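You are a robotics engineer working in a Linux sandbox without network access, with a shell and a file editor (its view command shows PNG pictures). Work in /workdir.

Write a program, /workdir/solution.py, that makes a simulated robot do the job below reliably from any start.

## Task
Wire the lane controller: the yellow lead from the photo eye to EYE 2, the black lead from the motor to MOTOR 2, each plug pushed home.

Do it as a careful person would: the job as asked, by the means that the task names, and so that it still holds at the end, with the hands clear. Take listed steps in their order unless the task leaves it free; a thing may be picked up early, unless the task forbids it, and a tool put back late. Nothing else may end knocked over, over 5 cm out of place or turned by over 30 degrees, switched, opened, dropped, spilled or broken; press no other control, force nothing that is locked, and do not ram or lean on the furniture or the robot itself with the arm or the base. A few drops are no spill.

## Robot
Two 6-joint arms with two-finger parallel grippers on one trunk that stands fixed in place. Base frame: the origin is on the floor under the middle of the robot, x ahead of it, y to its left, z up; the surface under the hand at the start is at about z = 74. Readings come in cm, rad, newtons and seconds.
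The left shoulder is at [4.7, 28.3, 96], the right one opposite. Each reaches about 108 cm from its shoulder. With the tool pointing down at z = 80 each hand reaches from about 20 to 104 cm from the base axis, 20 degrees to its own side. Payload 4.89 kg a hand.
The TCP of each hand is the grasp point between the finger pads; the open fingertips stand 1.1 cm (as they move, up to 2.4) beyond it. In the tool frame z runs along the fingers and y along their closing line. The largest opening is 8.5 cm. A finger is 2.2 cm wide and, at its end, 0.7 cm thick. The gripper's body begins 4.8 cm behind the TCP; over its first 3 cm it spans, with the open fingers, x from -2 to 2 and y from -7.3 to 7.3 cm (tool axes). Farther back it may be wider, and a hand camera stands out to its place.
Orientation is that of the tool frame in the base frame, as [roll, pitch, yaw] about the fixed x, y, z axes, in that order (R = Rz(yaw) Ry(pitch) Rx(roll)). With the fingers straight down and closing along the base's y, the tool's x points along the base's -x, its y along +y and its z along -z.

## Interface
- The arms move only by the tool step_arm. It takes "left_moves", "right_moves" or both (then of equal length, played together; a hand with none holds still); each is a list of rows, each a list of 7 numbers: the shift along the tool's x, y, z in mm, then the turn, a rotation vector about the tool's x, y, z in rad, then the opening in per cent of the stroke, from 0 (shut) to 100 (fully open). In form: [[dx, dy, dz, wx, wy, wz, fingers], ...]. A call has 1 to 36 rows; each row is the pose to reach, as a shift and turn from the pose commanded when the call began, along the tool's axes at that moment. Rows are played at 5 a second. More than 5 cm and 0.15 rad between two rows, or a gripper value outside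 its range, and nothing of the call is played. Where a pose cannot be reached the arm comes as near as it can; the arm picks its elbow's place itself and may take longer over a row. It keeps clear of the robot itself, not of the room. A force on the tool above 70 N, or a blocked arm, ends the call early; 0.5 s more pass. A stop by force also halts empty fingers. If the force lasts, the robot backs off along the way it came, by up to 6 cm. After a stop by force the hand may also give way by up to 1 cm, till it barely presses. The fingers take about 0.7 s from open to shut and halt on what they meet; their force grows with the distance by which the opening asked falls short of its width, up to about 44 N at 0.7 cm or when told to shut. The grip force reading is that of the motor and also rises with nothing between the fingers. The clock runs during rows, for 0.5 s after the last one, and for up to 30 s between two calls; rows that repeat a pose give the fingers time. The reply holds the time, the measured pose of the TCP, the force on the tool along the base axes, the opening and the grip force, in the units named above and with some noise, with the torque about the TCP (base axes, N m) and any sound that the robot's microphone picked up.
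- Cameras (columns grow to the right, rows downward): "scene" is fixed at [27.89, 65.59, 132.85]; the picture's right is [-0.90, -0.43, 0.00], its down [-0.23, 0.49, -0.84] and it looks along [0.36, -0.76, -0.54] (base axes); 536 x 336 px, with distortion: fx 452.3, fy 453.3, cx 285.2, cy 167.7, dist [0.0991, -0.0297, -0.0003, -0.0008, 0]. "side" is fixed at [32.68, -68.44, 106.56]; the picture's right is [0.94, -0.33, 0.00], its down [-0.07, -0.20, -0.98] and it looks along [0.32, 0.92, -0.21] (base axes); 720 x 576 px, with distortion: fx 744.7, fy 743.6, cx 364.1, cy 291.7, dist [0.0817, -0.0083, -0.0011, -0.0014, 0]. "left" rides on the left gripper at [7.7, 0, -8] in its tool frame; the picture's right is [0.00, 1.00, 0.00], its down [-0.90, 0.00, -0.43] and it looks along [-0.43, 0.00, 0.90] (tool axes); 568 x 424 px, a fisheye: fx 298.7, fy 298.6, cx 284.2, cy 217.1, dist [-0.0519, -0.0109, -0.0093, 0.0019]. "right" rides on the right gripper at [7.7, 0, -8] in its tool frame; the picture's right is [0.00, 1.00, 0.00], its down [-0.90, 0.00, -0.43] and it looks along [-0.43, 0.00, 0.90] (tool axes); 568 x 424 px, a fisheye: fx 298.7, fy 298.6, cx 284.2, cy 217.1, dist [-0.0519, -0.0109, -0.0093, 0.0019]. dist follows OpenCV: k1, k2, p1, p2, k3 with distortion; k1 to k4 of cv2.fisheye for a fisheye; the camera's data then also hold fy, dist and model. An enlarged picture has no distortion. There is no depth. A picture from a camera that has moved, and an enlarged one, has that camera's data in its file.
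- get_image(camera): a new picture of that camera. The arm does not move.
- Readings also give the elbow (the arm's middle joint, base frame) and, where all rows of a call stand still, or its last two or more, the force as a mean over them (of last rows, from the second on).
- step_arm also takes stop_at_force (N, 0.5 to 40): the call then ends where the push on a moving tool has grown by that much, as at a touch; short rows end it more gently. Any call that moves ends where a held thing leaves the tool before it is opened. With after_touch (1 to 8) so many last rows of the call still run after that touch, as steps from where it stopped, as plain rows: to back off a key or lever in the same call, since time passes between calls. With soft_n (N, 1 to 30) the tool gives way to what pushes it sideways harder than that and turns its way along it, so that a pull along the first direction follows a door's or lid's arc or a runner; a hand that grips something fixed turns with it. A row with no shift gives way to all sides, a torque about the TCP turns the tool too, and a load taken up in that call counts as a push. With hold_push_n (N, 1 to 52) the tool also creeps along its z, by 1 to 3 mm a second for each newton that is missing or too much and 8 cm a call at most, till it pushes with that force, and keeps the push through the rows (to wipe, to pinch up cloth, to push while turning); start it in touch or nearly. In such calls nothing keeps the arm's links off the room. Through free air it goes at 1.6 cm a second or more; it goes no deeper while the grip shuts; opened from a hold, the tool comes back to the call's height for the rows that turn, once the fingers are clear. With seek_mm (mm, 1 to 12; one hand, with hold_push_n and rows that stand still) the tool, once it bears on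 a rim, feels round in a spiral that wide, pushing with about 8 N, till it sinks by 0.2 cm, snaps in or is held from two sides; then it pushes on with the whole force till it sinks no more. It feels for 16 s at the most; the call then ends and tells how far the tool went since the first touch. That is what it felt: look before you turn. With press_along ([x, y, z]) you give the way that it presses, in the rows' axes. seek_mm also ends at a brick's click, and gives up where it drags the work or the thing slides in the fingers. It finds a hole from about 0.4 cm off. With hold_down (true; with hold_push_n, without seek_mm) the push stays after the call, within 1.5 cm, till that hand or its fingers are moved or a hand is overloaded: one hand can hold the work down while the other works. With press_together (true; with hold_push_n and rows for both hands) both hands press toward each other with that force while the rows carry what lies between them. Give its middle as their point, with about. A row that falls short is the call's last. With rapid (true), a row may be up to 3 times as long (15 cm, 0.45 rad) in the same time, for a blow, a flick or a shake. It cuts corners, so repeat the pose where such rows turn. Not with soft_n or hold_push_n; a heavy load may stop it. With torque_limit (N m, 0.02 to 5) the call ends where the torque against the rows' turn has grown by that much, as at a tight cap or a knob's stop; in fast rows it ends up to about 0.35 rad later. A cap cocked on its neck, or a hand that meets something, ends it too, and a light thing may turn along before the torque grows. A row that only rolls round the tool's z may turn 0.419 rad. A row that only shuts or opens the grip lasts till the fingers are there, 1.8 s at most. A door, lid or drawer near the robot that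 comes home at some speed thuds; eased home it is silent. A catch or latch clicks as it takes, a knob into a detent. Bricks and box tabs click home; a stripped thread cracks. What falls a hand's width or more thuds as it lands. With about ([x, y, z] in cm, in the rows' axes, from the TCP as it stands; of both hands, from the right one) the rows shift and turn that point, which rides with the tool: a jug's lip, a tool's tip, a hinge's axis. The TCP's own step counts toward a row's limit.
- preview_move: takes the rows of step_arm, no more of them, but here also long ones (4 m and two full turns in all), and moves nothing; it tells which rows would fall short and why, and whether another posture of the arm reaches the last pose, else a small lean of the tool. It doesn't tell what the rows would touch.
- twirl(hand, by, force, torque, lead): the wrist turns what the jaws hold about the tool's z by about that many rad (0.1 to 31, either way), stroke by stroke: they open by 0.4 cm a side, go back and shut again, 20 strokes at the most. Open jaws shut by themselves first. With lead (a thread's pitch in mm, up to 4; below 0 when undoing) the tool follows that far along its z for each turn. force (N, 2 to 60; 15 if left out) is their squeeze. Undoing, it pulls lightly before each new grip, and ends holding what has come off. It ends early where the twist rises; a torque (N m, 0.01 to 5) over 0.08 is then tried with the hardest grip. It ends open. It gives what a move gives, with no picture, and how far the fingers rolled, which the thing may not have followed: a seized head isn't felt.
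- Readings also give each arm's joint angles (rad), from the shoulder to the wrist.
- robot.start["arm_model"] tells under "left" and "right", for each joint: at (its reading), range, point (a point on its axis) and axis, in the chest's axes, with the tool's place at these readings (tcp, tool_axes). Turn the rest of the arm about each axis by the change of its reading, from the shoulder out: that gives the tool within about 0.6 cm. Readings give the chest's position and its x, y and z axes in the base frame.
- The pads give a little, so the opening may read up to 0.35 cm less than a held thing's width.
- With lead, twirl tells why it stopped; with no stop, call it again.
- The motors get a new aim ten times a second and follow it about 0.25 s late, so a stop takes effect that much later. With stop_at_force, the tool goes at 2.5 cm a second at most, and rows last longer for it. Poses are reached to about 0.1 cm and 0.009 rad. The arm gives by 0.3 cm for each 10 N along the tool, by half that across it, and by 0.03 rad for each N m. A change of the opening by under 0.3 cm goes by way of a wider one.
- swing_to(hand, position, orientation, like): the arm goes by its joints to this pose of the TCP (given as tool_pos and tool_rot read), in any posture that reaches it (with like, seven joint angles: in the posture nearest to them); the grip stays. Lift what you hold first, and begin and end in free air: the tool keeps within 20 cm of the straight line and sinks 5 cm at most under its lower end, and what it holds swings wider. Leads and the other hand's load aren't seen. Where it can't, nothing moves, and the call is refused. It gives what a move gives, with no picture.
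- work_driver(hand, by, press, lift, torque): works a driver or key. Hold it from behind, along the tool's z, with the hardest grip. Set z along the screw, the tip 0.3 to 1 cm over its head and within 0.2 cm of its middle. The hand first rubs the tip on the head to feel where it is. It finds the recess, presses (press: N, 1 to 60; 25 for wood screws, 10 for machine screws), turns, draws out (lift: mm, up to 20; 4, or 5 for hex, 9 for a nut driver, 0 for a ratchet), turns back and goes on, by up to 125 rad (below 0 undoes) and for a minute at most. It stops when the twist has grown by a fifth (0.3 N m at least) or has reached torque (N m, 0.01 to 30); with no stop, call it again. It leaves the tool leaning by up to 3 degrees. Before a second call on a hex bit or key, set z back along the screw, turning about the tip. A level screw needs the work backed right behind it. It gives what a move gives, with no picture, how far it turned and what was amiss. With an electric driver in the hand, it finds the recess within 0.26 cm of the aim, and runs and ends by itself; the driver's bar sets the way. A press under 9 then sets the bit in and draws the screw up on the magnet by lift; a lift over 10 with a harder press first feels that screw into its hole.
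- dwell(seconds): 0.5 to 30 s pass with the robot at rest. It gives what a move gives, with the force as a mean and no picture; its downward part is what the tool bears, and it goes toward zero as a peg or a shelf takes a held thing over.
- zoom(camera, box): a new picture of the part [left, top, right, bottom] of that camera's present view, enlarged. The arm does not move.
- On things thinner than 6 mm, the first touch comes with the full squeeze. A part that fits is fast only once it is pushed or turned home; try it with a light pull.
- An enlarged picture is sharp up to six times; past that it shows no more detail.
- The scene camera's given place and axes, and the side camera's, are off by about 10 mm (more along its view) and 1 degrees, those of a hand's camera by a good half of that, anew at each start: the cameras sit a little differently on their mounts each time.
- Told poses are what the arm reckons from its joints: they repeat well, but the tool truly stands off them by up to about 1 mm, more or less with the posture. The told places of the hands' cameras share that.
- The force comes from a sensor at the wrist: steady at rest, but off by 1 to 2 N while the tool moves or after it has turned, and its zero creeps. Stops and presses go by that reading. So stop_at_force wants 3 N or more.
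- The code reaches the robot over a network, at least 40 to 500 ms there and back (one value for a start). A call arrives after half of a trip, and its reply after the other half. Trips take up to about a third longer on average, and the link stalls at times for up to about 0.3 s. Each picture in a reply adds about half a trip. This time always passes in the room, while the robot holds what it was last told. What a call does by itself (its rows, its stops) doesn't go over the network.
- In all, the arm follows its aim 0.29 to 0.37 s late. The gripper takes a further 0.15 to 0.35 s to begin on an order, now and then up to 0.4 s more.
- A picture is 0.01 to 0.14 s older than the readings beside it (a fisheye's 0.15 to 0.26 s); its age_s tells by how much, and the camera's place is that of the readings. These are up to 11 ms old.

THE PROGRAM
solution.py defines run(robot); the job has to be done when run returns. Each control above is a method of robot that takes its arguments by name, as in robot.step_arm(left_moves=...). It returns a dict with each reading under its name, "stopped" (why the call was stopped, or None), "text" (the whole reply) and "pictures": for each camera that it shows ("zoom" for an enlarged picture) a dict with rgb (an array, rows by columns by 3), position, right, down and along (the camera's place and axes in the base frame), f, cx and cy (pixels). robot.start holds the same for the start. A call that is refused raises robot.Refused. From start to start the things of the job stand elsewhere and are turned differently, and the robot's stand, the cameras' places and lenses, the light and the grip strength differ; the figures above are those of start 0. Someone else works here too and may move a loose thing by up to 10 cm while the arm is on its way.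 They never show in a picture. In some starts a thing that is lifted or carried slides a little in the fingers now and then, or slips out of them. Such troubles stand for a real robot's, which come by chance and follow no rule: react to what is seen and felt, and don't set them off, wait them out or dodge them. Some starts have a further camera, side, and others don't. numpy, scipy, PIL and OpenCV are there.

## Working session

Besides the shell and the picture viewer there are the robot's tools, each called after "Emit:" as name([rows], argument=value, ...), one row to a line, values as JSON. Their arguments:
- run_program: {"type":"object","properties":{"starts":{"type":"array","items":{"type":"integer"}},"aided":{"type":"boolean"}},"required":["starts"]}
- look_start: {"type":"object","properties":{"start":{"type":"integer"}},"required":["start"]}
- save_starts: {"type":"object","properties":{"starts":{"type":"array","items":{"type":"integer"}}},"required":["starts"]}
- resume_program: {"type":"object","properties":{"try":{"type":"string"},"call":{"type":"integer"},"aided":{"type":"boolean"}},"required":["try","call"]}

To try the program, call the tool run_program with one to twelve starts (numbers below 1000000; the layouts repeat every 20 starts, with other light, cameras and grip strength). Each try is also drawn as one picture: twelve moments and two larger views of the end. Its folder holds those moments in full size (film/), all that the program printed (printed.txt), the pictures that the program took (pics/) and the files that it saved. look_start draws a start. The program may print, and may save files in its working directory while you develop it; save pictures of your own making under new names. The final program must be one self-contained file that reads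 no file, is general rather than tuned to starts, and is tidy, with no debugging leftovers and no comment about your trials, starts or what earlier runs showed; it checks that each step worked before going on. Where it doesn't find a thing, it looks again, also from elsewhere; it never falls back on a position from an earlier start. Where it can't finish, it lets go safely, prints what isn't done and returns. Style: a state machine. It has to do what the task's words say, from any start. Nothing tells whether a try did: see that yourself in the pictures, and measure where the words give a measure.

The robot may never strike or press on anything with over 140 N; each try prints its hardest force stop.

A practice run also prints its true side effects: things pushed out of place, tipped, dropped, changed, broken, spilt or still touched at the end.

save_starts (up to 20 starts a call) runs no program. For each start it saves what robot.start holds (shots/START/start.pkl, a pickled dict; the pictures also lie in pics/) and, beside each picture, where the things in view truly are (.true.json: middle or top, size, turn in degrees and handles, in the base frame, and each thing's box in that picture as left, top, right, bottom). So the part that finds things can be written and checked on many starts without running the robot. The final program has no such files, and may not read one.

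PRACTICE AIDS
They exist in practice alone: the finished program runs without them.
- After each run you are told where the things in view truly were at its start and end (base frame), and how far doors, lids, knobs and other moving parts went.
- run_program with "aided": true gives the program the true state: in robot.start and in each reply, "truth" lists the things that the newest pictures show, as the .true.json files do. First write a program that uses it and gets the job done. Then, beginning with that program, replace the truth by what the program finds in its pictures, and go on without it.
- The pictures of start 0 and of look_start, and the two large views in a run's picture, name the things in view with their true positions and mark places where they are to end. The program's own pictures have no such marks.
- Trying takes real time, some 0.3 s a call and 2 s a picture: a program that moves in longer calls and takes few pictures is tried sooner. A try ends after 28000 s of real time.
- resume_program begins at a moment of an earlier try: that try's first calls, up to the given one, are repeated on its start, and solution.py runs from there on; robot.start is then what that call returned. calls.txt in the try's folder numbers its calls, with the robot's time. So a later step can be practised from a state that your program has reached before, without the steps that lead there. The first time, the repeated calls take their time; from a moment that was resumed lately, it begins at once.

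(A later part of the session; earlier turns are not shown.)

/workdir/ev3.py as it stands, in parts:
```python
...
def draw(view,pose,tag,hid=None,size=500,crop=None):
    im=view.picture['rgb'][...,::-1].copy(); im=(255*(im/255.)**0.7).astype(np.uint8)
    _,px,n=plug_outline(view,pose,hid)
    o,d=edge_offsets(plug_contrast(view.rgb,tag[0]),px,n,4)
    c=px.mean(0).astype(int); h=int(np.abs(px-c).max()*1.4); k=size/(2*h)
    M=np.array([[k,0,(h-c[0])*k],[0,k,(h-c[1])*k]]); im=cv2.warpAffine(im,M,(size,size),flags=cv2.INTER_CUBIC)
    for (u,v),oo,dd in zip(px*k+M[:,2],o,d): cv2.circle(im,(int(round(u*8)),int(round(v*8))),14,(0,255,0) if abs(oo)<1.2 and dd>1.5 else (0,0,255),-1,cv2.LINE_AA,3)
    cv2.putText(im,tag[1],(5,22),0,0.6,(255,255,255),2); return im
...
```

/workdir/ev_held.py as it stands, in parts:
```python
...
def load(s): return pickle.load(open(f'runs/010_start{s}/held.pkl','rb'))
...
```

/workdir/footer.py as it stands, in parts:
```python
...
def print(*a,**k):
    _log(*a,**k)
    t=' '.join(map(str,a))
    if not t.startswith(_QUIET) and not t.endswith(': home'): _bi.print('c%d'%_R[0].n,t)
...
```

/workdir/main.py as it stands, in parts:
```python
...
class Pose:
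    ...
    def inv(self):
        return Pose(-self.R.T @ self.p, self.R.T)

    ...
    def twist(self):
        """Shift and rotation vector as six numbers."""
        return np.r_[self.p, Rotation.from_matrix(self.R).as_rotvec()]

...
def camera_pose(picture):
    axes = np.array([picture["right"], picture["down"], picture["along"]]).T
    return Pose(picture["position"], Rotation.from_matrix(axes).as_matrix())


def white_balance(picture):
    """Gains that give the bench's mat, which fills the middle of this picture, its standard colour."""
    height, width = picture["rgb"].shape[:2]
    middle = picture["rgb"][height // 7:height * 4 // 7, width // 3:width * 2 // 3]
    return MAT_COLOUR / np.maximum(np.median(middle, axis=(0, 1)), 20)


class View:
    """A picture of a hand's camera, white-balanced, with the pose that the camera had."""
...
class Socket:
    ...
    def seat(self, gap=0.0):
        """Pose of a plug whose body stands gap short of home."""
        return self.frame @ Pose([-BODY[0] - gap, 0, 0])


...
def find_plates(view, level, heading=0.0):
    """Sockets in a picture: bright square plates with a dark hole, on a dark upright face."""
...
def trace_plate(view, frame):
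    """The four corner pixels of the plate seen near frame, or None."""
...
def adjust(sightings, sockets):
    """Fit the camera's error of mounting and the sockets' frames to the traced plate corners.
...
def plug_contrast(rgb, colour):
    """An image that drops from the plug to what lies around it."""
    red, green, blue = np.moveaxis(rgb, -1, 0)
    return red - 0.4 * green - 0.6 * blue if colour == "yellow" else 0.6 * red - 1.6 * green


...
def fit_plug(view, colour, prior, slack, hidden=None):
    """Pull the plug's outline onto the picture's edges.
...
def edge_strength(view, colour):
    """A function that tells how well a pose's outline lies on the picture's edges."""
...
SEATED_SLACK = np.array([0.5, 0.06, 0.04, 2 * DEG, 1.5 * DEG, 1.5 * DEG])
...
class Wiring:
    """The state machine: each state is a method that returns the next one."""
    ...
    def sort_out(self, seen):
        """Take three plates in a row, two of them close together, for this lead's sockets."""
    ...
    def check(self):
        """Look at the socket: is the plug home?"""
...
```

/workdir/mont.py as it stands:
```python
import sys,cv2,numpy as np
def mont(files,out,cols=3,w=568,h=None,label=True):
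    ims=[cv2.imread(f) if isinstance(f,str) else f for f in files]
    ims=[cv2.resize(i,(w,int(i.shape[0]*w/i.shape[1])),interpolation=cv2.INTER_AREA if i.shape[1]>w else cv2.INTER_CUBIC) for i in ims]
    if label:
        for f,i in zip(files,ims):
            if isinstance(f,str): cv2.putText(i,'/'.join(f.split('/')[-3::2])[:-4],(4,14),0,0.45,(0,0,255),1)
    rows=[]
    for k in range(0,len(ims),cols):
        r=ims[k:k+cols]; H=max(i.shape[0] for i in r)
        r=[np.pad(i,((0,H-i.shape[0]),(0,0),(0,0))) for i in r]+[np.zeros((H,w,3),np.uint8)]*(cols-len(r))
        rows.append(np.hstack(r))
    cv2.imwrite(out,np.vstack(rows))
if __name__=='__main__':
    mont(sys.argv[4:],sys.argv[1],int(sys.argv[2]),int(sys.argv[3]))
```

```bash
cd /workdir && sed -n 880,1210p main.py; cat footer.py
```

```text
                cable = self.overview.trace(self.colour, plug)
                if support > (0.5 if len(cable) * TRACE_STEP > 6 else 0.8):
                    ends.append(LeadEnd(cable, plug))
        if len(ends) == wanted - 1:
            cable = ends[0].cable if ends else self.overview.trace(self.colour, partner.seat())
            if len(cable) * TRACE_STEP > 0.7 * CABLE_LENGTH:
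                ends.append(LeadEnd(cable[::-1]))
        return ends

    def find(self):
        """Look for the end that goes into this socket, and see whether its plug can be taken as it lies."""
        self.count_round()
        hand, socket, partner = self.hand, self.socket, self.partner()
        middle = Pose((socket.frame.p + partner.frame.p) / 2, socket.frame.R)
        toward = socket.frame.p - partner.frame.p
        hand.opening = STROKE
        choices = []
        for back, aside, height in [(14, -3, 24), (5, -3, 21), (26, -3, 24), (10, -18, 22), (10, 12, 22)]:
            self.travel(tool_at(middle([-back, aside * hand.sign, height - SOCKET_HEIGHT]), middle.heading, 0))
            ends = self.loose_ends(middle)
            if ends:
                end = max(ends, key=lambda end: end.cable[0] @ toward)
                rank = (partner.plugged or len(ends) == 2, end.plug is not None)
                choices.append((rank, end, self.overview))
                if all(rank):
                    break
        if not choices:
            print(f"no loose end of the {self.colour} lead in sight")
            return self.check
        _, end, self.overview = max(choices, key=lambda choice: choice[0])
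        self.plug = end.plug
        if self.plug:
            print(f"{self.colour} plug for {socket.name} at {self.plug.p.round(2)}, "
                  f"heading {self.plug.heading / DEG:.0f} deg")
            if self.lies_free(self.plug) and self.fumbles < 3:
                return self.grasp
        self.haul = self.plan_drag(end.cable)
        return self.drag if self.haul else self.grasp if self.plug else self.check

    def plan_grasp(self, plug):
        """Tool pose and opening with which the plug can be taken from above, or None."""
        level = Pose.at(np.r_[plug.p[:2], max(plug.p[2], self.bench + BODY[2])], plug.heading)
        plans = []
        for tilt, opening in itertools.product(np.array([15, 22, 29]) * DEG, (3.2, 2.6)):
            tool = level @ grip_for(tilt)
            way = [tool @ Pose([0, 0, -back]) for back in (0, 1.5, 3, 4.5)]
            if self.clearance(way, gripper_points(opening)) > 0.3:
                plans.append((tool, opening))
        return min(plans, key=lambda plan: self.overview.cluttered(plan[0], BODY[1], plan[1], plug), default=None)

    def other_lead(self):
        return next(colour for colour in self.hands if colour != self.colour)

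    def behind_wiring(self, point):
        """Would a plug be lifted over a lead already wired on its way from a point to the socket?"""
        way = np.linspace(point, np.r_[self.staging().p[:2], point[2]], 100)
        return (any(socket.plugged for socket in self.targets.get(self.other_lead(), []))
                and self.overview.crosses(self.other_lead(), way))

    def lies_free(self, plug):
        plan = self.plan_grasp(plug)
        return (plan is not None and not self.overview.cluttered(plan[0], BODY[1], plan[1], plug)
                and not self.behind_wiring(plug.p))

    def open_places(self):
        """Points before the socket where a plug would lie clear of the other lead, the nearest first."""
        around = Box(Pose(R=self.socket.frame.R), [-4, -3.5, 0], [3, 3.5, 0]).points(0.4)
        offsets = sorted(itertools.product((-10.5, -13, -16, -19), (0, -3, 3, -6, 6, -9, 9)), key=np.linalg.norm)
        places = [self.socket.frame([x, y, BODY[2] - SOCKET_HEIGHT]) for x, y in offsets]
        return [place for place in places if not self.behind_wiring(place)
                and not self.overview.crosses(self.other_lead(), place + around)] or places

    def plan_drag(self, cable):
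        """Tool poses where the cable is pinched and where it is let go, so that its end comes into the open."""
        partner, points, places = self.partner(), gripper_points(CABLE_OPENING), self.open_places()
        usable = range(6, min(len(cable) - 3, int(0.6 * CABLE_LENGTH / TRACE_STEP)))
        for k in usable[::2]:
            tangent = cable[k - 3] - cable[k + 3]
            heading = (np.arctan2(tangent[1], tangent[0]) + np.pi / 2) % np.pi - np.pi / 2
            start = tool_at(np.r_[cable[k, :2], self.bench + FINGER_REACH], heading, 0)
            if (self.behind_wiring(cable[k]) or self.overview.cluttered(start, 0.6, CABLE_OPENING)
                    or self.clearance([start, start.shifted(UP * 2.5), start.shifted(UP * 5)], points) < 0.5):
                continue
            for place in places:
                shift = (place - cable[0] - 2.7 * self.socket.frame.R[:, 0]) * [1, 1, 0]
                stop = start.shifted(shift)
                taut = partner.plugged and np.linalg.norm(stop.p - partner.frame.p) > CABLE_LENGTH - k * TRACE_STEP
                if (np.linalg.norm(shift) > 4 and shift @ (cable[k] - cable[0]) > 0 and not taut
                        and self.clearance(between(start, stop, 2, 1), points) > 0.5):
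                    return start, stop
        return None

    def drag(self):
        """Draw an end that is hard to get at into the open by its cable."""
        hand, (start, stop) = self.hand, self.haul
        print(f"drawing the {self.colour} lead into the open")
        self.fumbles = 0
        hand.opening = CABLE_OPENING
        self.travel(start.shifted(UP * 5))
        hand.move(start.shifted(UP * 0.8), start.shifted(-UP * 0.4), step=0.3, stop_at_force=4)
        above = hand.aim.p[2] - start.p[2] + 0.1
        if above < 0.6:
            hand.play([start.shifted(UP * above)] * 2)
            hand.set_fingers(0)
            lifted = [Pose(start.p + share * (stop.p - start.p) + UP * 2, start.R) for share in (0.25, 0.85)]
            if not hand.move(*lifted, stop.shifted(UP * (above + 0.2)), step=1.0, stop_at_force=6):
                hand.move(hand.aim.shifted(UP * (stop.p[2] + 0.4 - hand.aim.p[2])), step=0.5, stop_at_force=4)
        self.let_go()
        return self.find

    def grasp(self):
        """Go over the plug, make sure that it still lies there, and take it."""
        hand = self.hand
        self.fumbles += 1
        plan = self.plan_grasp(self.plug)
        if plan is None:
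            print("no room to take the plug")
            return self.find
        tool, hand.opening = plan
        self.travel(tool @ Pose([0, 0, -4.5]))
        plug, support = fit_plug(hand.zoom(self.plug.p, 3.6), self.colour, self.plug, NEAR_SLACK)
        if support < 0.6:
            print("the plug is not where it was")
            return self.find
        self.plug = plug
        tool, hand.opening = self.plan_grasp(plug) or plan
        hand.move(tool @ Pose([0, 0, -2.5]), tool, stop_at_force=6)
        hand.set_fingers(0)
        width = float(hand.reading("width"))
        tool = hand.pose()
        grip = tool.inv() @ plug
        self.held = Pose(grip.p * [1, 0, 1], grip.R)
        plug, support = locate_gripped(self.view_of_grip(), self.colour, tool, tool @ self.held)
        if abs(width - 2 * BODY[1]) > 0.15 or support < 0.45:
            print(f"the fingers closed to {width:.2f} cm and do not hold the plug properly")
            self.let_go()
            return self.find
        self.held = tool.inv() @ plug
        self.fumbles, self.misses = 0, 0
        return self.carry

    def view_of_grip(self):
        return self.hand.zoom((self.hand.pose() @ self.held)([-0.4, 0, 0]), 2.9)

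    def holding(self):
        return 1.3 < self.hand.reading("width") < 2.1

    def let_go(self):
        hand = self.hand
        hand.set_fingers(3.2)
        self.held = None
        hand.move(hand.aim @ Pose([0, 0, -5.5]), step=1.5)

    def lost(self):
        print("the plug left the fingers")
        self.let_go()
        return self.check

    def staging(self):
        return self.socket.seat(TIP_LENGTH[self.colour] + STAGING_GAP)

    def carry(self):
        """Lift the plug and bring it in front of its socket."""
        hand, goal = self.hand, self.staging()
        start, grip = hand.aim @ self.held, self.held.inv()
        points = np.vstack([gripper_points(1.8), self.held(Box(Pose(), [-2.7, -0.9, -0.8], [2.8, 0.9, 0.8]).points())])
        local = self.socket.frame.inv()(start.p)
        ways = []
        for lift in (0, 3, 6, 10):
            raised = start.shifted(UP * (goal.p[2] + lift - start.p[2]))
            backed = raised.shifted(self.socket.frame.R[:, 0] * min(0, -STAGING_GAP - local[0]))
            stations = [raised, backed, goal.shifted(UP * lift), goal]
            way = [pose @ grip for a, b in zip(stations, stations[1:]) for pose in between(a, b, 1.5, 0.15)]
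            room = self.clearance(way, points)
            ways.append((min(room, 1.0, self.clearance([raised @ grip], points)) - 0.01 * lift, stations))
        stations = max(ways, key=lambda way: way[0])[1]
        hand.move(*[station @ grip for station in stations], step=1.6, turn=0.1)
        return self.align if self.holding() else self.lost

    def align(self):
        """See how the plug sits in the fingers."""
        tool = self.hand.pose()
        plug, support = locate_held(self.view_of_grip(), self.colour, tool, tool @ self.held)
        if support < 0.6:
            print("the plug is not seen well in the fingers")
            return self.set_down
        self.held = tool.inv() @ plug
        halfway = self.socket.seat(TIP_LENGTH[self.colour] / 2) @ self.held.inv()
        tilt = np.arcsin(halfway.R[:, 2] @ self.socket.frame.R[:, 0])
        if not -2 * DEG < tilt < 34 * DEG or self.clearance([halfway], gripper_points(2 * BODY[1])) < 0:
            print("the plug has shifted too far in the fingers")
            return self.set_down
        return self.insert

    def insert(self):
        """Line the tip up just before the hole, a little aside if it has missed before."""
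        hand, socket, tip = self.hand, self.socket, TIP_LENGTH[self.colour]
        grip = self.held.inv()
        sideways, upward = [(0, 0), (0, 0), (0, 0.25), (0, -0.25), (0.25, 0), (-0.25, 0)][self.misses]
        front = socket.seat(tip + 0.4) @ Pose([0, sideways, upward]) @ grip
        hand.move(socket.seat(tip + 2.5) @ grip, front, step=1.2, turn=0.05, stop_at_force=12)
        if not self.holding():
            return self.lost
        if self.misses < 2 and self.has_slid():
            print("the plug slid in the fingers on its way to the hole")
            return self.back_off
        return self.push

    def has_slid(self):
        """Has the plug's rear end left the place in the fingers where it was last seen?"""
        view, tool = self.view_of_grip(), self.hand.pose()
        expected = tool @ self.held
        plug, _ = locate_held(view, self.colour, tool, expected)
        rear = [-BODY[0] - BOOT_LENGTH, 0, 0]
        return np.linalg.norm(plug(rear) - expected(rear)) > 0.3

    def push(self):
        """Push in short steps, each sized to the force allowed, until the plug goes no further."""
        hand, socket, tip = self.hand, self.socket, TIP_LENGTH[self.colour]
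        inward = socket.frame.R[:, 0]
        gap, snapped, force = tip + 0.4, False, 0.0
        for _ in range(10):
            limit = FEELING_FORCE if gap > tip - 0.3 else SEATING_FORCE
            deeper = hand.aim.shifted(inward * max(0.1, (limit - force) * ARM_GIVE))
            hand.play(between(hand.aim, deeper, 0.15, 0.1) + [deeper] * 2)
            snapped = (snapped or hand.heard("snap")) and not hand.heard("pop")
            force = -hand.reading("contact_force") @ inward
            before, gap = gap, (socket.seat().p - (hand.pose() @ self.held).p) @ inward
            stalled = before - gap < 0.04 and force > limit - 4
            seated = snapped and force > SEATING_FORCE - 4
            if stalled or seated or gap < -0.6 or not self.holding():
                break
        print(f"pushed with {force:.0f} N to {gap:.2f} cm from home" + (", and it snapped in" if snapped else ""))
        if snapped or gap < tip - 0.45:
            hand.play([hand.aim.shifted(-inward * max(0.0, force - 2) * ARM_GIVE)] * 2)
            self.let_go()
            return self.check
        return self.back_off

    def back_off(self):
        """Draw the plug back from the socket for another go."""
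        hand = self.hand
        self.misses += 1
        hand.move(hand.aim.shifted(-self.socket.frame.R[:, 0] * STAGING_GAP), step=1.2)
        if not self.holding():
            return self.lost
        return self.align if self.misses < 6 else self.set_down

    def set_down(self):
        """Lay the plug on the bench in front of its socket, to take it anew."""
        hand = self.hand
        rest = Pose(self.open_places()[0] + UP * 0.05, self.socket.frame.R) @ self.held.inv()
        hand.move(rest.shifted(UP * (hand.aim.p[2] - rest.p[2])), step=1.6, turn=0.1)
        hand.move(rest, step=0.5, stop_at_force=4)
        self.let_go()
        return self.find

    def gap_of(self, socket):
        """How far the plug in a socket stands short of home, as the camera sees it; None if there is none."""
        view = self.hand.zoom(socket.seat(0.4).p, 3.8)
        strength = edge_strength(view, socket.colour)
        start = max((socket.seat(gap) for gap in np.arange(0, 1.3, 0.1)), key=strength)
        plug, support = fit_plug(view, socket.colour, start, SEATED_SLACK)
        return (socket.seat().p - plug.p) @ socket.frame.R[:, 0] if support > 0.35 else None

    def check(self):
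        """Look at the socket: is the plug home?"""
        socket = self.socket
        self.travel(socket.seat() @ grip_for(GRIP_TILT) @ Pose([0, 0, -5.5]))
        gap = self.gap_of(socket)
        socket.plugged = gap is not None and gap < (0.25 if socket in self.pushed_again else 0.08)
        self.unchecked.discard(socket)
        if gap is None:
            print(f"no plug in {socket.name}")
            return self.find
        print(f"the plug in {socket.name} stands {gap:.2f} cm from home")
        return self.choose if socket.plugged else self.regrip

    def regrip(self):
        """Take hold of a plug that is only partly in."""
        self.count_round()
        hand, socket = self.hand, self.socket
        self.pushed_again.add(socket)
        plug = socket.seat(self.gap_of(socket) or 0.0)
        hand.opening = 3.2
        tool = plug @ grip_for(GRIP_TILT)
        hand.move(tool @ Pose([0, 0, -4]), tool, stop_at_force=6)
        hand.set_fingers(0)
        self.held = hand.pose().inv() @ plug
        return self.push

    # ---- states: the end

    def inspect(self):
        """Look again at each plug that a later step may have loosened."""
        for colour in sorted(self.targets, key=lambda colour: colour != self.colour):
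            for socket in self.targets[colour]:
                if socket in self.unchecked:
                    self.use(colour)
                    self.socket = socket
                    return self.check
        return self.finish

    def recover(self):
        """Leave the socket in hand undone and go on with the others."""
        self.abandoned.append(self.socket)
        if self.held:
            self.set_down()
        return self.choose

    def finish(self):
        """Let go and take both hands clear."""
        if self.held:
            self.let_go()
        for hand in self.hands.values():
            self.park(hand)
        return self.report

    def report(self):
        for colour, (device, port) in self.NAMES.items():
            done = [s.name for s in self.targets.get(colour, []) if s.plugged]
            for name in (device, port + " 2"):
                print(f"{colour} plug in {name}: " + ("home" if name in done else "NOT DONE"))


def run(robot):
    Wiring(robot).run()


# ======== development wrapper
import pickle as _pk, time as _time, builtins as _bi
_N=[0]; _LOG=[]; _R=[None]; _F=[None]
def _log(*a,**k):
    _bi.print(*a,**k,file=_F[0]); _F[0].flush()
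_QUIET=('socket of','pushed with','the plug in','yellow plug for','black plug for')
def print(*a,**k):
    _log(*a,**k)
    t=' '.join(map(str,a))
    if not t.startswith(_QUIET) and not t.endswith(': home'): _bi.print('c%d'%_R[0].n,t)
def _draw(view,pose,tag,hidden=None):
    im=view.picture['rgb'][...,::-1].copy(); im=(255*(im/255.)**0.75).astype(np.uint8)
    if hidden is not None: im[hidden>0]//=2
    _,px,_n=plug_outline(view,pose,hidden)
    for u,v in px: cv2.circle(im,(int(round(u*8)),int(round(v*8))),8,(0,0,255),-1,cv2.LINE_AA,3)
    cv2.putText(im,tag,(5,42),0,0.7,(255,255,255),2); _N[0]+=1
    cv2.imwrite('dbg_%03d.jpg'%_N[0],im)
def _fmt(p): return '%s rpy %s'%(p.p.round(2),Rotation.from_matrix(p.R).as_euler('xyz',degrees=True).round(1))
def _truth(p):
    T=[t for t in (_R[0].truth or []) if 'plug' in t['name']]
    if not T: return ''
    t=min(T,key=lambda t:np.linalg.norm(np.array(t['centre'])-p.p)); c=np.array(t['centre'])
    return ' | true %s yaw %s tilt %s ft %s err %s'%(t['centre'],t['yaw']+90,t['tilt'],t['foot_top_z'],(p([0.05 if 'yellow' in t['name'] else -0.125,0,0])-c).round(2))
_depth=[0]
def _wrap(name):
    f=globals()[name]
    def g(view,colour,*a,**k):
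        _depth[0]+=1; t=_time.process_time()
        try: r=f(view,colour,*a,**k)
        finally: _depth[0]-=1
        if _depth[0]==0:
            hid=pad_mask(view,a[0],r[0]) if name in('locate_held','locate_gripped') else None
            _draw(view,r[0],'%d %s %.2f'%(_N[0]+1,name,r[1]),hid)
            ex=''
            if hid is not None:
                d=(a[1].inv()@r[0]).twist(); ex=' d %s %s'%(d[:3].round(2),np.degrees(d[3:]).round(1))
            _log('   #%d %s %s sup %.2f%s%s (%.1fs)'%(_N[0],name,_fmt(r[0]),r[1],ex,_truth(r[0]),_time.process_time()-t))
            _LOG.append((name,_N[0],dict(view.picture,rgb=view.rgb.astype(np.float16)),(view.pose.p,view.pose.R),colour,[(x.p,x.R) if isinstance(x,Pose) else x for x in a],(r[0].p,r[0].R),r[1],_R[0].truth))
        return r
    globals()[name]=g
for _n in('fit_plug','locate_plug','locate_held','locate_gripped'): _wrap(_n)
_adj=adjust
def adjust(s,k):
    r=_adj(s,k); t=r[0].twist(); _LOG.append(('adjust',[(k.index(a),v.picture['position'],c) for a,v,c in s])); _log('   adjust trim',t[:3].round(2),np.degrees(t[3:]).round(2),'misfit',r[2].round(1)); return r
_rd=read_digit
def read_digit(v,f):
    r=_rd(v,f); _log('   digit',f.p[1].round(1),r); return r
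_tr=Overview.trace
def _trace(self,colour,plug):
    t=_time.process_time(); r=_tr(self,colour,plug); t=_time.process_time()-t
    im=self.view.picture['rgb'][...,::-1].copy(); im[~self.usable]//=2; im[self.leads['black']]=(120,0,0); im[self.leads['yellow']]=(0,160,255)
    im=cv2.resize(im,None,fx=2,fy=2)
    for u,v in self.view.project(r): cv2.circle(im,(int(round((u*2+.5)*8)),int(round((v*2+.5)*8))),10,(0,0,255),-1,cv2.LINE_AA,3)
    _N[0]+=1; cv2.imwrite('dbg_%03d.jpg'%_N[0],im)
    _log('   #%d trace %.1f cm %s -> %s (%.2fs)'%(_N[0],len(r)*TRACE_STEP,r[0].round(1),r[-1].round(1),t)); return r
Overview.trace=_trace
_mv=Hand.move
def _move(self,*a,**k):
    goal=a[-1]; r=_mv(self,*a,**k); d=(goal.inv()@self.pose()).twist()
    if not r: _log('   mv',r,(self.pose().p-goal.p).round(2),np.degrees(d[3:]).round(2))
    return r
Hand.move=_move
class _Rob:
    def __init__(s,r): s.r=r; s.start=r.start; s.Refused=r.Refused; s.truth=r.start.get('truth'); s.n=0; s.t=0
    def __getattr__(s,n):
        def f(**k):
            r=getattr(s.r,n)(**k); s.n+=1; s.truth=r.get('truth',s.truth); s.t=r.get('time',s.t)
            if n=='step_arm':
                h='left' if 'left_moves' in k else 'right'
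                ex=[l for l in r['text'].split('\n') if not l.startswith(('left','right','chest','time'))]
                F=np.array(r[h+'_contact_force'])
                if r['stopped'] or ex or np.linalg.norm(F)>4: _log('   call',s.n,h,r[h+'_tool_pos'],'F',F,'w',r[h+'_width'],r['stopped'],ex)
                if r['stopped']: _bi.print('c%d stopped:'%s.n,str(r['stopped'])[:100])
            return r
        return f
def _state(name):
    f=getattr(Wiring,name)
    def g(self):
        _log('[%s] call %d t %.0f'%(name,_R[0].n,_R[0].t))
        if name=='drag': _log('   haul',_fmt(self.haul[0]),self.haul[1].p.round(1))
        return f(self)
    g.__name__=name; setattr(Wiring,name,g)
for _n in 'survey measure find grasp carry align insert push set_down check regrip inspect recover finish lost drag back_off'.split():
    if hasattr(Wiring,_n): _state(_n)
def run(robot):
    np.set_printoptions(suppress=True,linewidth=200)
    _N[0]=0; _LOG.clear(); _R[0]=_Rob(robot); _F[0]=open('log.txt','w')
    try: Wiring(_R[0]).run()
    finally: _pk.dump(_LOG,open('fits.pkl','wb')); _F[0].close()
```

```bash
cd /workdir && python3 mont.py view/a.png 2 640 runs/027_start6017/pics/056_zoom.png runs/027_start6021/pics/056_zoom.png runs/027_start6014/pics/164_zoom.png runs/027_start6014/pics/057_zoom.png; cat faults.py | head -80
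```

```text
# ======== fault injection (development only)
_orig={n:getattr(Wiring,n) for n in 'grasp carry align insert push check inspect find'.split()}
_cnt={}
def _once(w,tag,n=1):
    k=(tag,w.socket.name); _cnt[k]=_cnt.get(k,0)+1; return _cnt[k]<=n
def _set(name):
    def deco(f): f.__name__=name; setattr(Wiring,name,f); return f
    return deco
def _mode(w): return int(round(w.targets['yellow'][1].frame.p[1]/5+0.3))%2
@_set('align')
def _a(w):
    if w.socket.name in FAULTS.get('side',()) and _once(w,'side'):
        print('FAULT roll and release'); h=w.hand; g=w.held.inv(); st=w.staging().shifted([-3,0,0]); sg=-h.sign
        h.move(st.shifted(UP*4)@g,Pose.at(st.p+UP*4,0,0,sg*65*DEG)@g,Pose.at(st.p+UP*0.9,0,0,sg*65*DEG)@g,step=1.5,stop_at_force=8)
        h.set_fingers(3.0); w.held=None; h.move(h.aim@Pose([0,0,-4]),step=0.8); h.move(h.aim.shifted(UP*10)); return w.find
    if w.socket.name in FAULTS.get('drop',()) and _once(w,'drop'):
        print('FAULT drop'); h=w.hand; h.move(h.aim.shifted(UP*2)); h.set_fingers(2.6); h.set_fingers(0); return w.lost if not w.holding() else w.align
    if w.socket.name in FAULTS.get('setdown',()) and _once(w,'setdown'):
        print('FAULT setdown'); return w.set_down
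    return _orig['align'](w)
@_set('insert')
def _i(w):
    if w.socket.name in FAULTS.get('miss',()) and _once(w,'miss'):
        print('FAULT miss'); true=w.held; w.held=w.held@Pose([0,0,0.5]); r=_orig['insert'](w); r=r(); w.held=true if w.held else None; return r
    if w.socket.name in FAULTS.get('half',()) and _once(w,'half'):
        print('FAULT half'); _orig['insert'](w); h=w.hand
        h.move(w.socket.seat(0.2)@w.held.inv(),step=0.2,stop_at_force=20); h.play([h.pose()]*2); w.let_go(); return w.check
    return _orig['insert'](w)
@_set('inspect')
def _n(w):
    if FAULTS.get('pull') and not _cnt.get('pull'):
        _cnt['pull']=1; print('FAULT pull'); w.use('yellow'); s=w.targets['yellow'][1]; h=w.hand; h.opening=3.2
        t=s.seat()@grip_for(GRIP_TILT); w.travel(t@Pose([0,0,-5])); h.move(t); h.set_fingers(0); h.move(t.shifted([-3,0,0]),step=0.5); w.let_go(); w.unchecked.add(s)
    return _orig['inspect'](w)
_run=run
def run(robot):
    _cnt.clear(); _run(robot)
```

View /workdir/view/a.png

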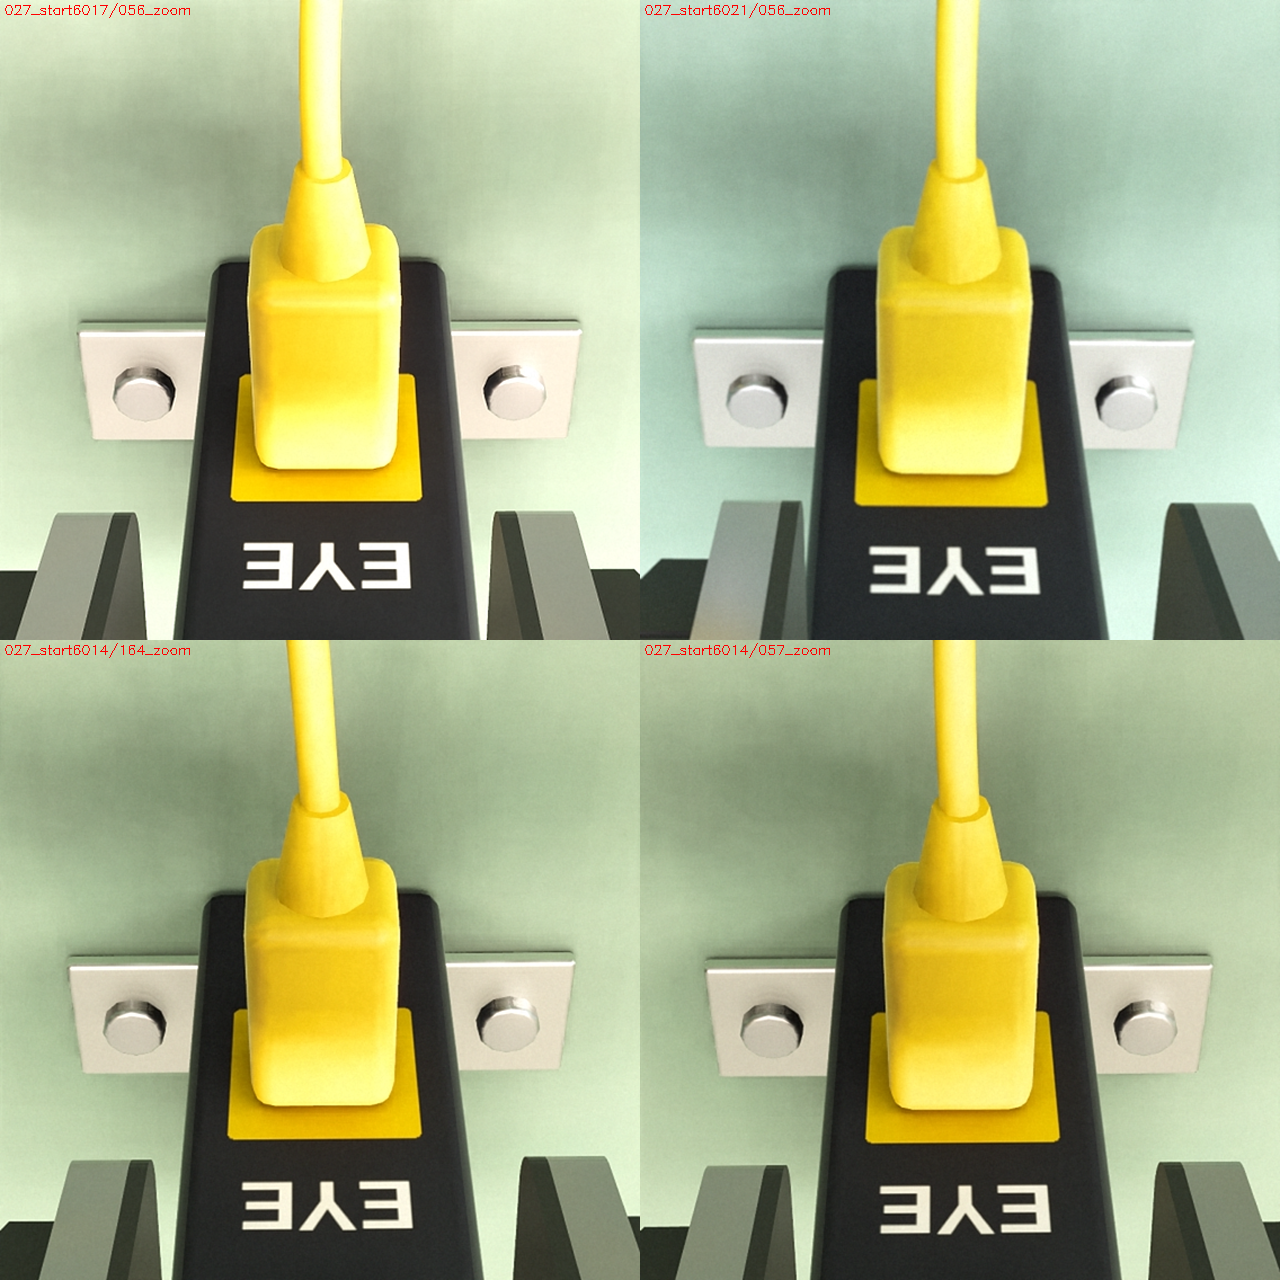

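```bash
cd /workdir && cat ev5.py | head -40; cat ev3.py | head -40; head -70 runs/027_start6017/calls.txt | cut -c1-150; ls runs/027_start6017/pics | head -80 | tr '\n' ' '
```

```text
"""Re-run the seated check on every recorded check picture of plain runs."""
import glob,json,re,numpy as np,cv2,sys
from PIL import Image
import main as M
from main import *
def pic(f):
    j=json.load(open(f[:-4]+'.json')); j['rgb']=np.array(Image.open(f).convert('RGB')); return j
for s in (6017,6021,6014):
    d=f'runs/027_start{s}'
    z=sorted(glob.glob(d+'/pics/*.png')); print(s,[f.split('/')[-1][:-4] for f in z[14:26]])
print([f.split('/')[-1][:-4] for f in sorted(glob.glob('runs/027_start6014/pics/*.png'))[48:62]])
import pickle,glob,numpy as np,cv2,sys
from main import *
np.set_printoptions(suppress=True,linewidth=200,precision=2)
def recs(pat):
    for f in sorted(glob.glob(f'runs/{pat}/fits.pkl')):
        for r in pickle.load(open(f,'rb')):
            if r[0]!='adjust': yield f.split('/')[1],r
def draw(view,pose,tag,hid=None,size=500,crop=None):
    im=view.picture['rgb'][...,::-1].copy(); im=(255*(im/255.)**0.7).astype(np.uint8)
    _,px,n=plug_outline(view,pose,hid)
    o,d=edge_offsets(plug_contrast(view.rgb,tag[0]),px,n,4)
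    c=px.mean(0).astype(int); h=int(np.abs(px-c).max()*1.4); k=size/(2*h)
    M=np.array([[k,0,(h-c[0])*k],[0,k,(h-c[1])*k]]); im=cv2.warpAffine(im,M,(size,size),flags=cv2.INTER_CUBIC)
    for (u,v),oo,dd in zip(px*k+M[:,2],o,d): cv2.circle(im,(int(round(u*8)),int(round(v*8))),14,(0,255,0) if abs(oo)<1.2 and dd>1.5 else (0,0,255),-1,cv2.LINE_AA,3)
    cv2.putText(im,tag[1],(5,22),0,0.6,(255,255,255),2); return im
if __name__=='__main__':
    ims=[]
    for d,r in recs('012_start100[237]'):
        name,N,pic,vp,c,a,res,sup,truth=r
        if name=='locate_plug' and sup<0.8 and len(ims)<6:
            v=View(pic,Pose(*vp)); print(pic['rgb'].shape,pic['f'],pic['cx'],pic['cy'],pic.get('fy'))
            ims.append(draw(v,Pose(*res),(c,f'{d} {N} {sup:.2f}')))
    cv2.imwrite('view/a.png',np.vstack([np.hstack(ims[i:i+3]) for i in range(0,6,3)]))
1 2.2 s step_arm
2 4.0 s step_arm
3 4.0 s get_image
4 7.0 s step_arm
5 9.5 s step_arm
6 9.6 s get_image
7 11.5 s step_arm
8 11.6 s zoom
9 11.8 s zoom
10 14.3 s step_arm
11 14.4 s zoom
12 14.6 s zoom
13 18.1 s step_arm
14 18.2 s zoom
15 18.4 s zoom
16 20.9 s step_arm
17 20.9 s zoom
18 21.1 s zoom
19 21.4 s zoom
20 23.6 s step_arm
21 23.7 s zoom
22 25.8 s step_arm
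23 25.9 s zoom
24 29.0 s step_arm
25 29.1 s get_image
26 29.4 s zoom
27 29.9 s zoom
28 32.5 s step_arm
29 32.6 s zoom
30 35.5 s step_arm
31 37.9 s step_arm
32 38.0 s zoom
33 41.2 s step_arm
34 41.3 s zoom
35 45.9 s step_arm
36 46.0 s zoom
37 48.6 s step_arm
38 50.6 s step_arm
39 52.7 s step_arm
40 54.7 s step_arm
41 56.6 s step_arm
42 57.8 s step_arm
43 60.5 s step_arm
44 62.3 s step_arm
45 63.4 s step_arm
46 63.5 s zoom
47 66.0 s step_arm
48 66.1 s get_image
49 66.4 s zoom
50 68.3 s step_arm
51 68.4 s get_image
52 68.8 s zoom
53 71.6 s step_arm
54 71.6 s get_image
55 74.3 s step_arm
56 74.4 s get_image
57 74.7 s zoom
58 75.1 s zoom
59 78.2 s step_arm
60 78.3 s get_image
61 78.7 s zoom
62 79.0 s zoom
63 79.3 s zoom
64 81.8 s step_arm
65 84.0 s step_arm
66 86.4 s step_arm
67 88.2 s step_arm
68 90.5 s step_arm
69 90.6 s get_image
70 91.0 s zoom
000_left.json 000_left.png 000_right.json 000_right.png 000_scene.json 000_scene.png 000_side.json 000_side.png 003_right.json 003_right.png 007_left.json 007_left.png 009_zoom.json 009_zoom.png 010_zoom.json 010_zoom.png 013_zoom.json 013_zoom.png 014_zoom.json 014_zoom.png 016_zoom.json 016_zoom.png 017_zoom.json 017_zoom.png 020_zoom.json 020_zoom.png 021_zoom.json 021_zoom.png 022_zoom.json 022_zoom.png 024_zoom.json 024_zoom.png 026_zoom.json 026_zoom.png 029_left.json 029_left.png 030_zoom.json 030_zoom.png 031_zoom.json 031_zoom.png 034_zoom.json 034_zoom.png 038_zoom.json 038_zoom.png 040_zoom.json 040_zoom.png 043_zoom.json 043_zoom.png 056_zoom.json 056_zoom.png 058_left.json 058_left.png 059_zoom.json 059_zoom.png 061_left.json 061_left.png 062_zoom.json 062_zoom.png 065_left.json 065_left.png 068_left.json 068_left.png 069_zoom.json 069_zoom.png 070_zoom.json 070_zoom.png 072_left.json 072_left.png 073_zoom.json 073_zoom.png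 074_zoom.json 074_zoom.png 075_zoom.json 075_zoom.png 083_left.json 083_left.png 084_zoom.json 084_zoom.png 085_zoom.json 085_zoom.png 
```

```bash
cd /workdir && cat > ev6.py <<'EOF'
"""Replay the calibration of a plain run offline and redo the seated check."""
import glob,json,re,numpy as np,cv2,sys
from PIL import Image
import main as M
from main import *
from ev3 import draw
def pic(f):
    j=json.load(open(f[:-4]+'.json')); j['rgb']=np.array(Image.open(f).convert('RGB')); return j
def calib(d):
    fs=sorted(glob.glob(d+'/pics/*.png')); bal=white_balance(pic(d+'/pics/000_left.png'))
    i=[k for k,f in enumerate(fs) if f.endswith('_left.png')][1]
    p=pic(fs[i]); w=Wiring.__new__(Wiring); w.device={};w.ports={};w.colour='yellow'
    assert w.sort_out([s for s in find_plates(View(p,camera_pose(p),bal),78) if s.colour=='yellow'])
    ports,dev=w.ports['yellow'],w.device['yellow']; order=ports*3+ports+[dev]*3; S=[]
    for s,f in zip(order,fs[i+1:]):
        p=pic(f); v=View(p,camera_pose(p),bal)
        near=[t for t in find_plates(v,s.frame.p[2],s.frame.heading) if t.colour=='yellow' and np.linalg.norm(t.frame.p-s.frame.p)<2.5]
        c=trace_plate(v,near[0].frame) if near else None
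        if c is not None: S.append((s,v,c))
    trim,frames,mis=adjust(S,ports+[dev]); dev.frame=frames[2]
    return trim,dev,bal,mis
if __name__=='__main__':
    ims=[]
    for s,n in ((6017,56),(6021,56),(6014,164),(6014,57)):
        d=f'runs/027_start{s}'; trim,dev,bal,mis=calib(d); print(s,dev.frame.p.round(2),bal.round(2),mis.round(1))
        p=pic(f'{d}/pics/{n:03d}_zoom.png'); v=View(p,camera_pose(p)@trim,bal)
        st=edge_strength(v,'yellow'); gaps=np.arange(0,1.3,0.1); sc=[st(dev.seat(g)) for g in gaps]; print(np.round(sc,2))
        start=dev.seat(gaps[np.argmax(sc)]); pl,sup=fit_plug(v,'yellow',start,SEATED_SLACK); print(sup,(dev.seat().inv()@pl).twist().round(3))
        pl0,sup0=fit_plug(v,'yellow',dev.seat(),SEATED_SLACK); print('from 0',sup0,(dev.seat().inv()@pl0).twist().round(3))
        ims+= [draw(v,pl,('yellow',f'{s} {sup:.2f}'),size=400)]
        c=plug_contrast(v.rgb,'yellow'); c=np.clip(c+40,0,255).astype(np.uint8); v2=View(dict(p,rgb=np.dstack([c]*3)),v.pose); v2.rgb=v.rgb
        ims+=[draw(v2,dev.seat(),('yellow','seat'),size=400)]
    cv2.imwrite('view/a.png',np.vstack([np.hstack(ims[0::2]),np.hstack(ims[1::2])]))
EOF
python3 ev6.py
```

```text
6017 [74.03 29.   78.04] [0.82 0.86 0.84] [0.8 0.8 0.4 0.5 0.5 0.5 0.3 0.3 0.1 0.3 0.3]
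[0.3  0.34 0.35 0.45 0.46 0.46 0.46 0.45 0.44 0.45 0.46 0.47 0.45]
0.2640608887877244 [-1.12  0.01  0.    0.    0.   -0.02]
from 0 0.5513704162329108 [-0.01  0.    0.   -0.01 -0.    0.  ]
6021 [73.97 29.1  78.01] [0.87 0.85 0.78] [0.7 0.2 0.3 0.4 0.4 0.2 0.2 0.4 0.3 0.6 0.8]
[0.48 0.49 0.51 0.52 0.51 0.49 0.5  0.52 0.51 0.51 0.53 0.51 0.5 ]
0.34681890775024293 [-0.97 -0.05  0.    0.01  0.   -0.01]
from 0 0.6509452463092967 [ 0.05 -0.05  0.01  0.01 -0.    0.  ]
6014 [73.93 34.1  78.12] [0.99 1.01 1.04] [0.1 0.7 0.3 0.7 0.3 0.5 0.4 0.7 0.5 0.3 0.3]
[0.43 0.44 0.48 0.51 0.51 0.52 0.51 0.52 0.51 0.5  0.51 0.51 0.5 ]
0.33617001564636667 [-0.77 -0.04 -0.01  0.    0.   -0.02]
from 0 0.6305535626372978 [ 0.04 -0.04 -0.01  0.01 -0.    0.01]
6014 [73.93 34.1  78.12] [0.99 1.01 1.04] [0.1 0.7 0.3 0.7 0.3 0.5 0.4 0.7 0.5 0.3 0.3]
[0.44 0.46 0.49 0.52 0.54 0.53 0.52 0.52 0.5  0.5  0.5  0.49 0.47]
0.6385982237253088 [ 0.04 -0.02 -0.01  0.01 -0.    0.  ]
from 0 0.6390668118229322 [ 0.05 -0.02 -0.01  0.01 -0.    0.  ]
```

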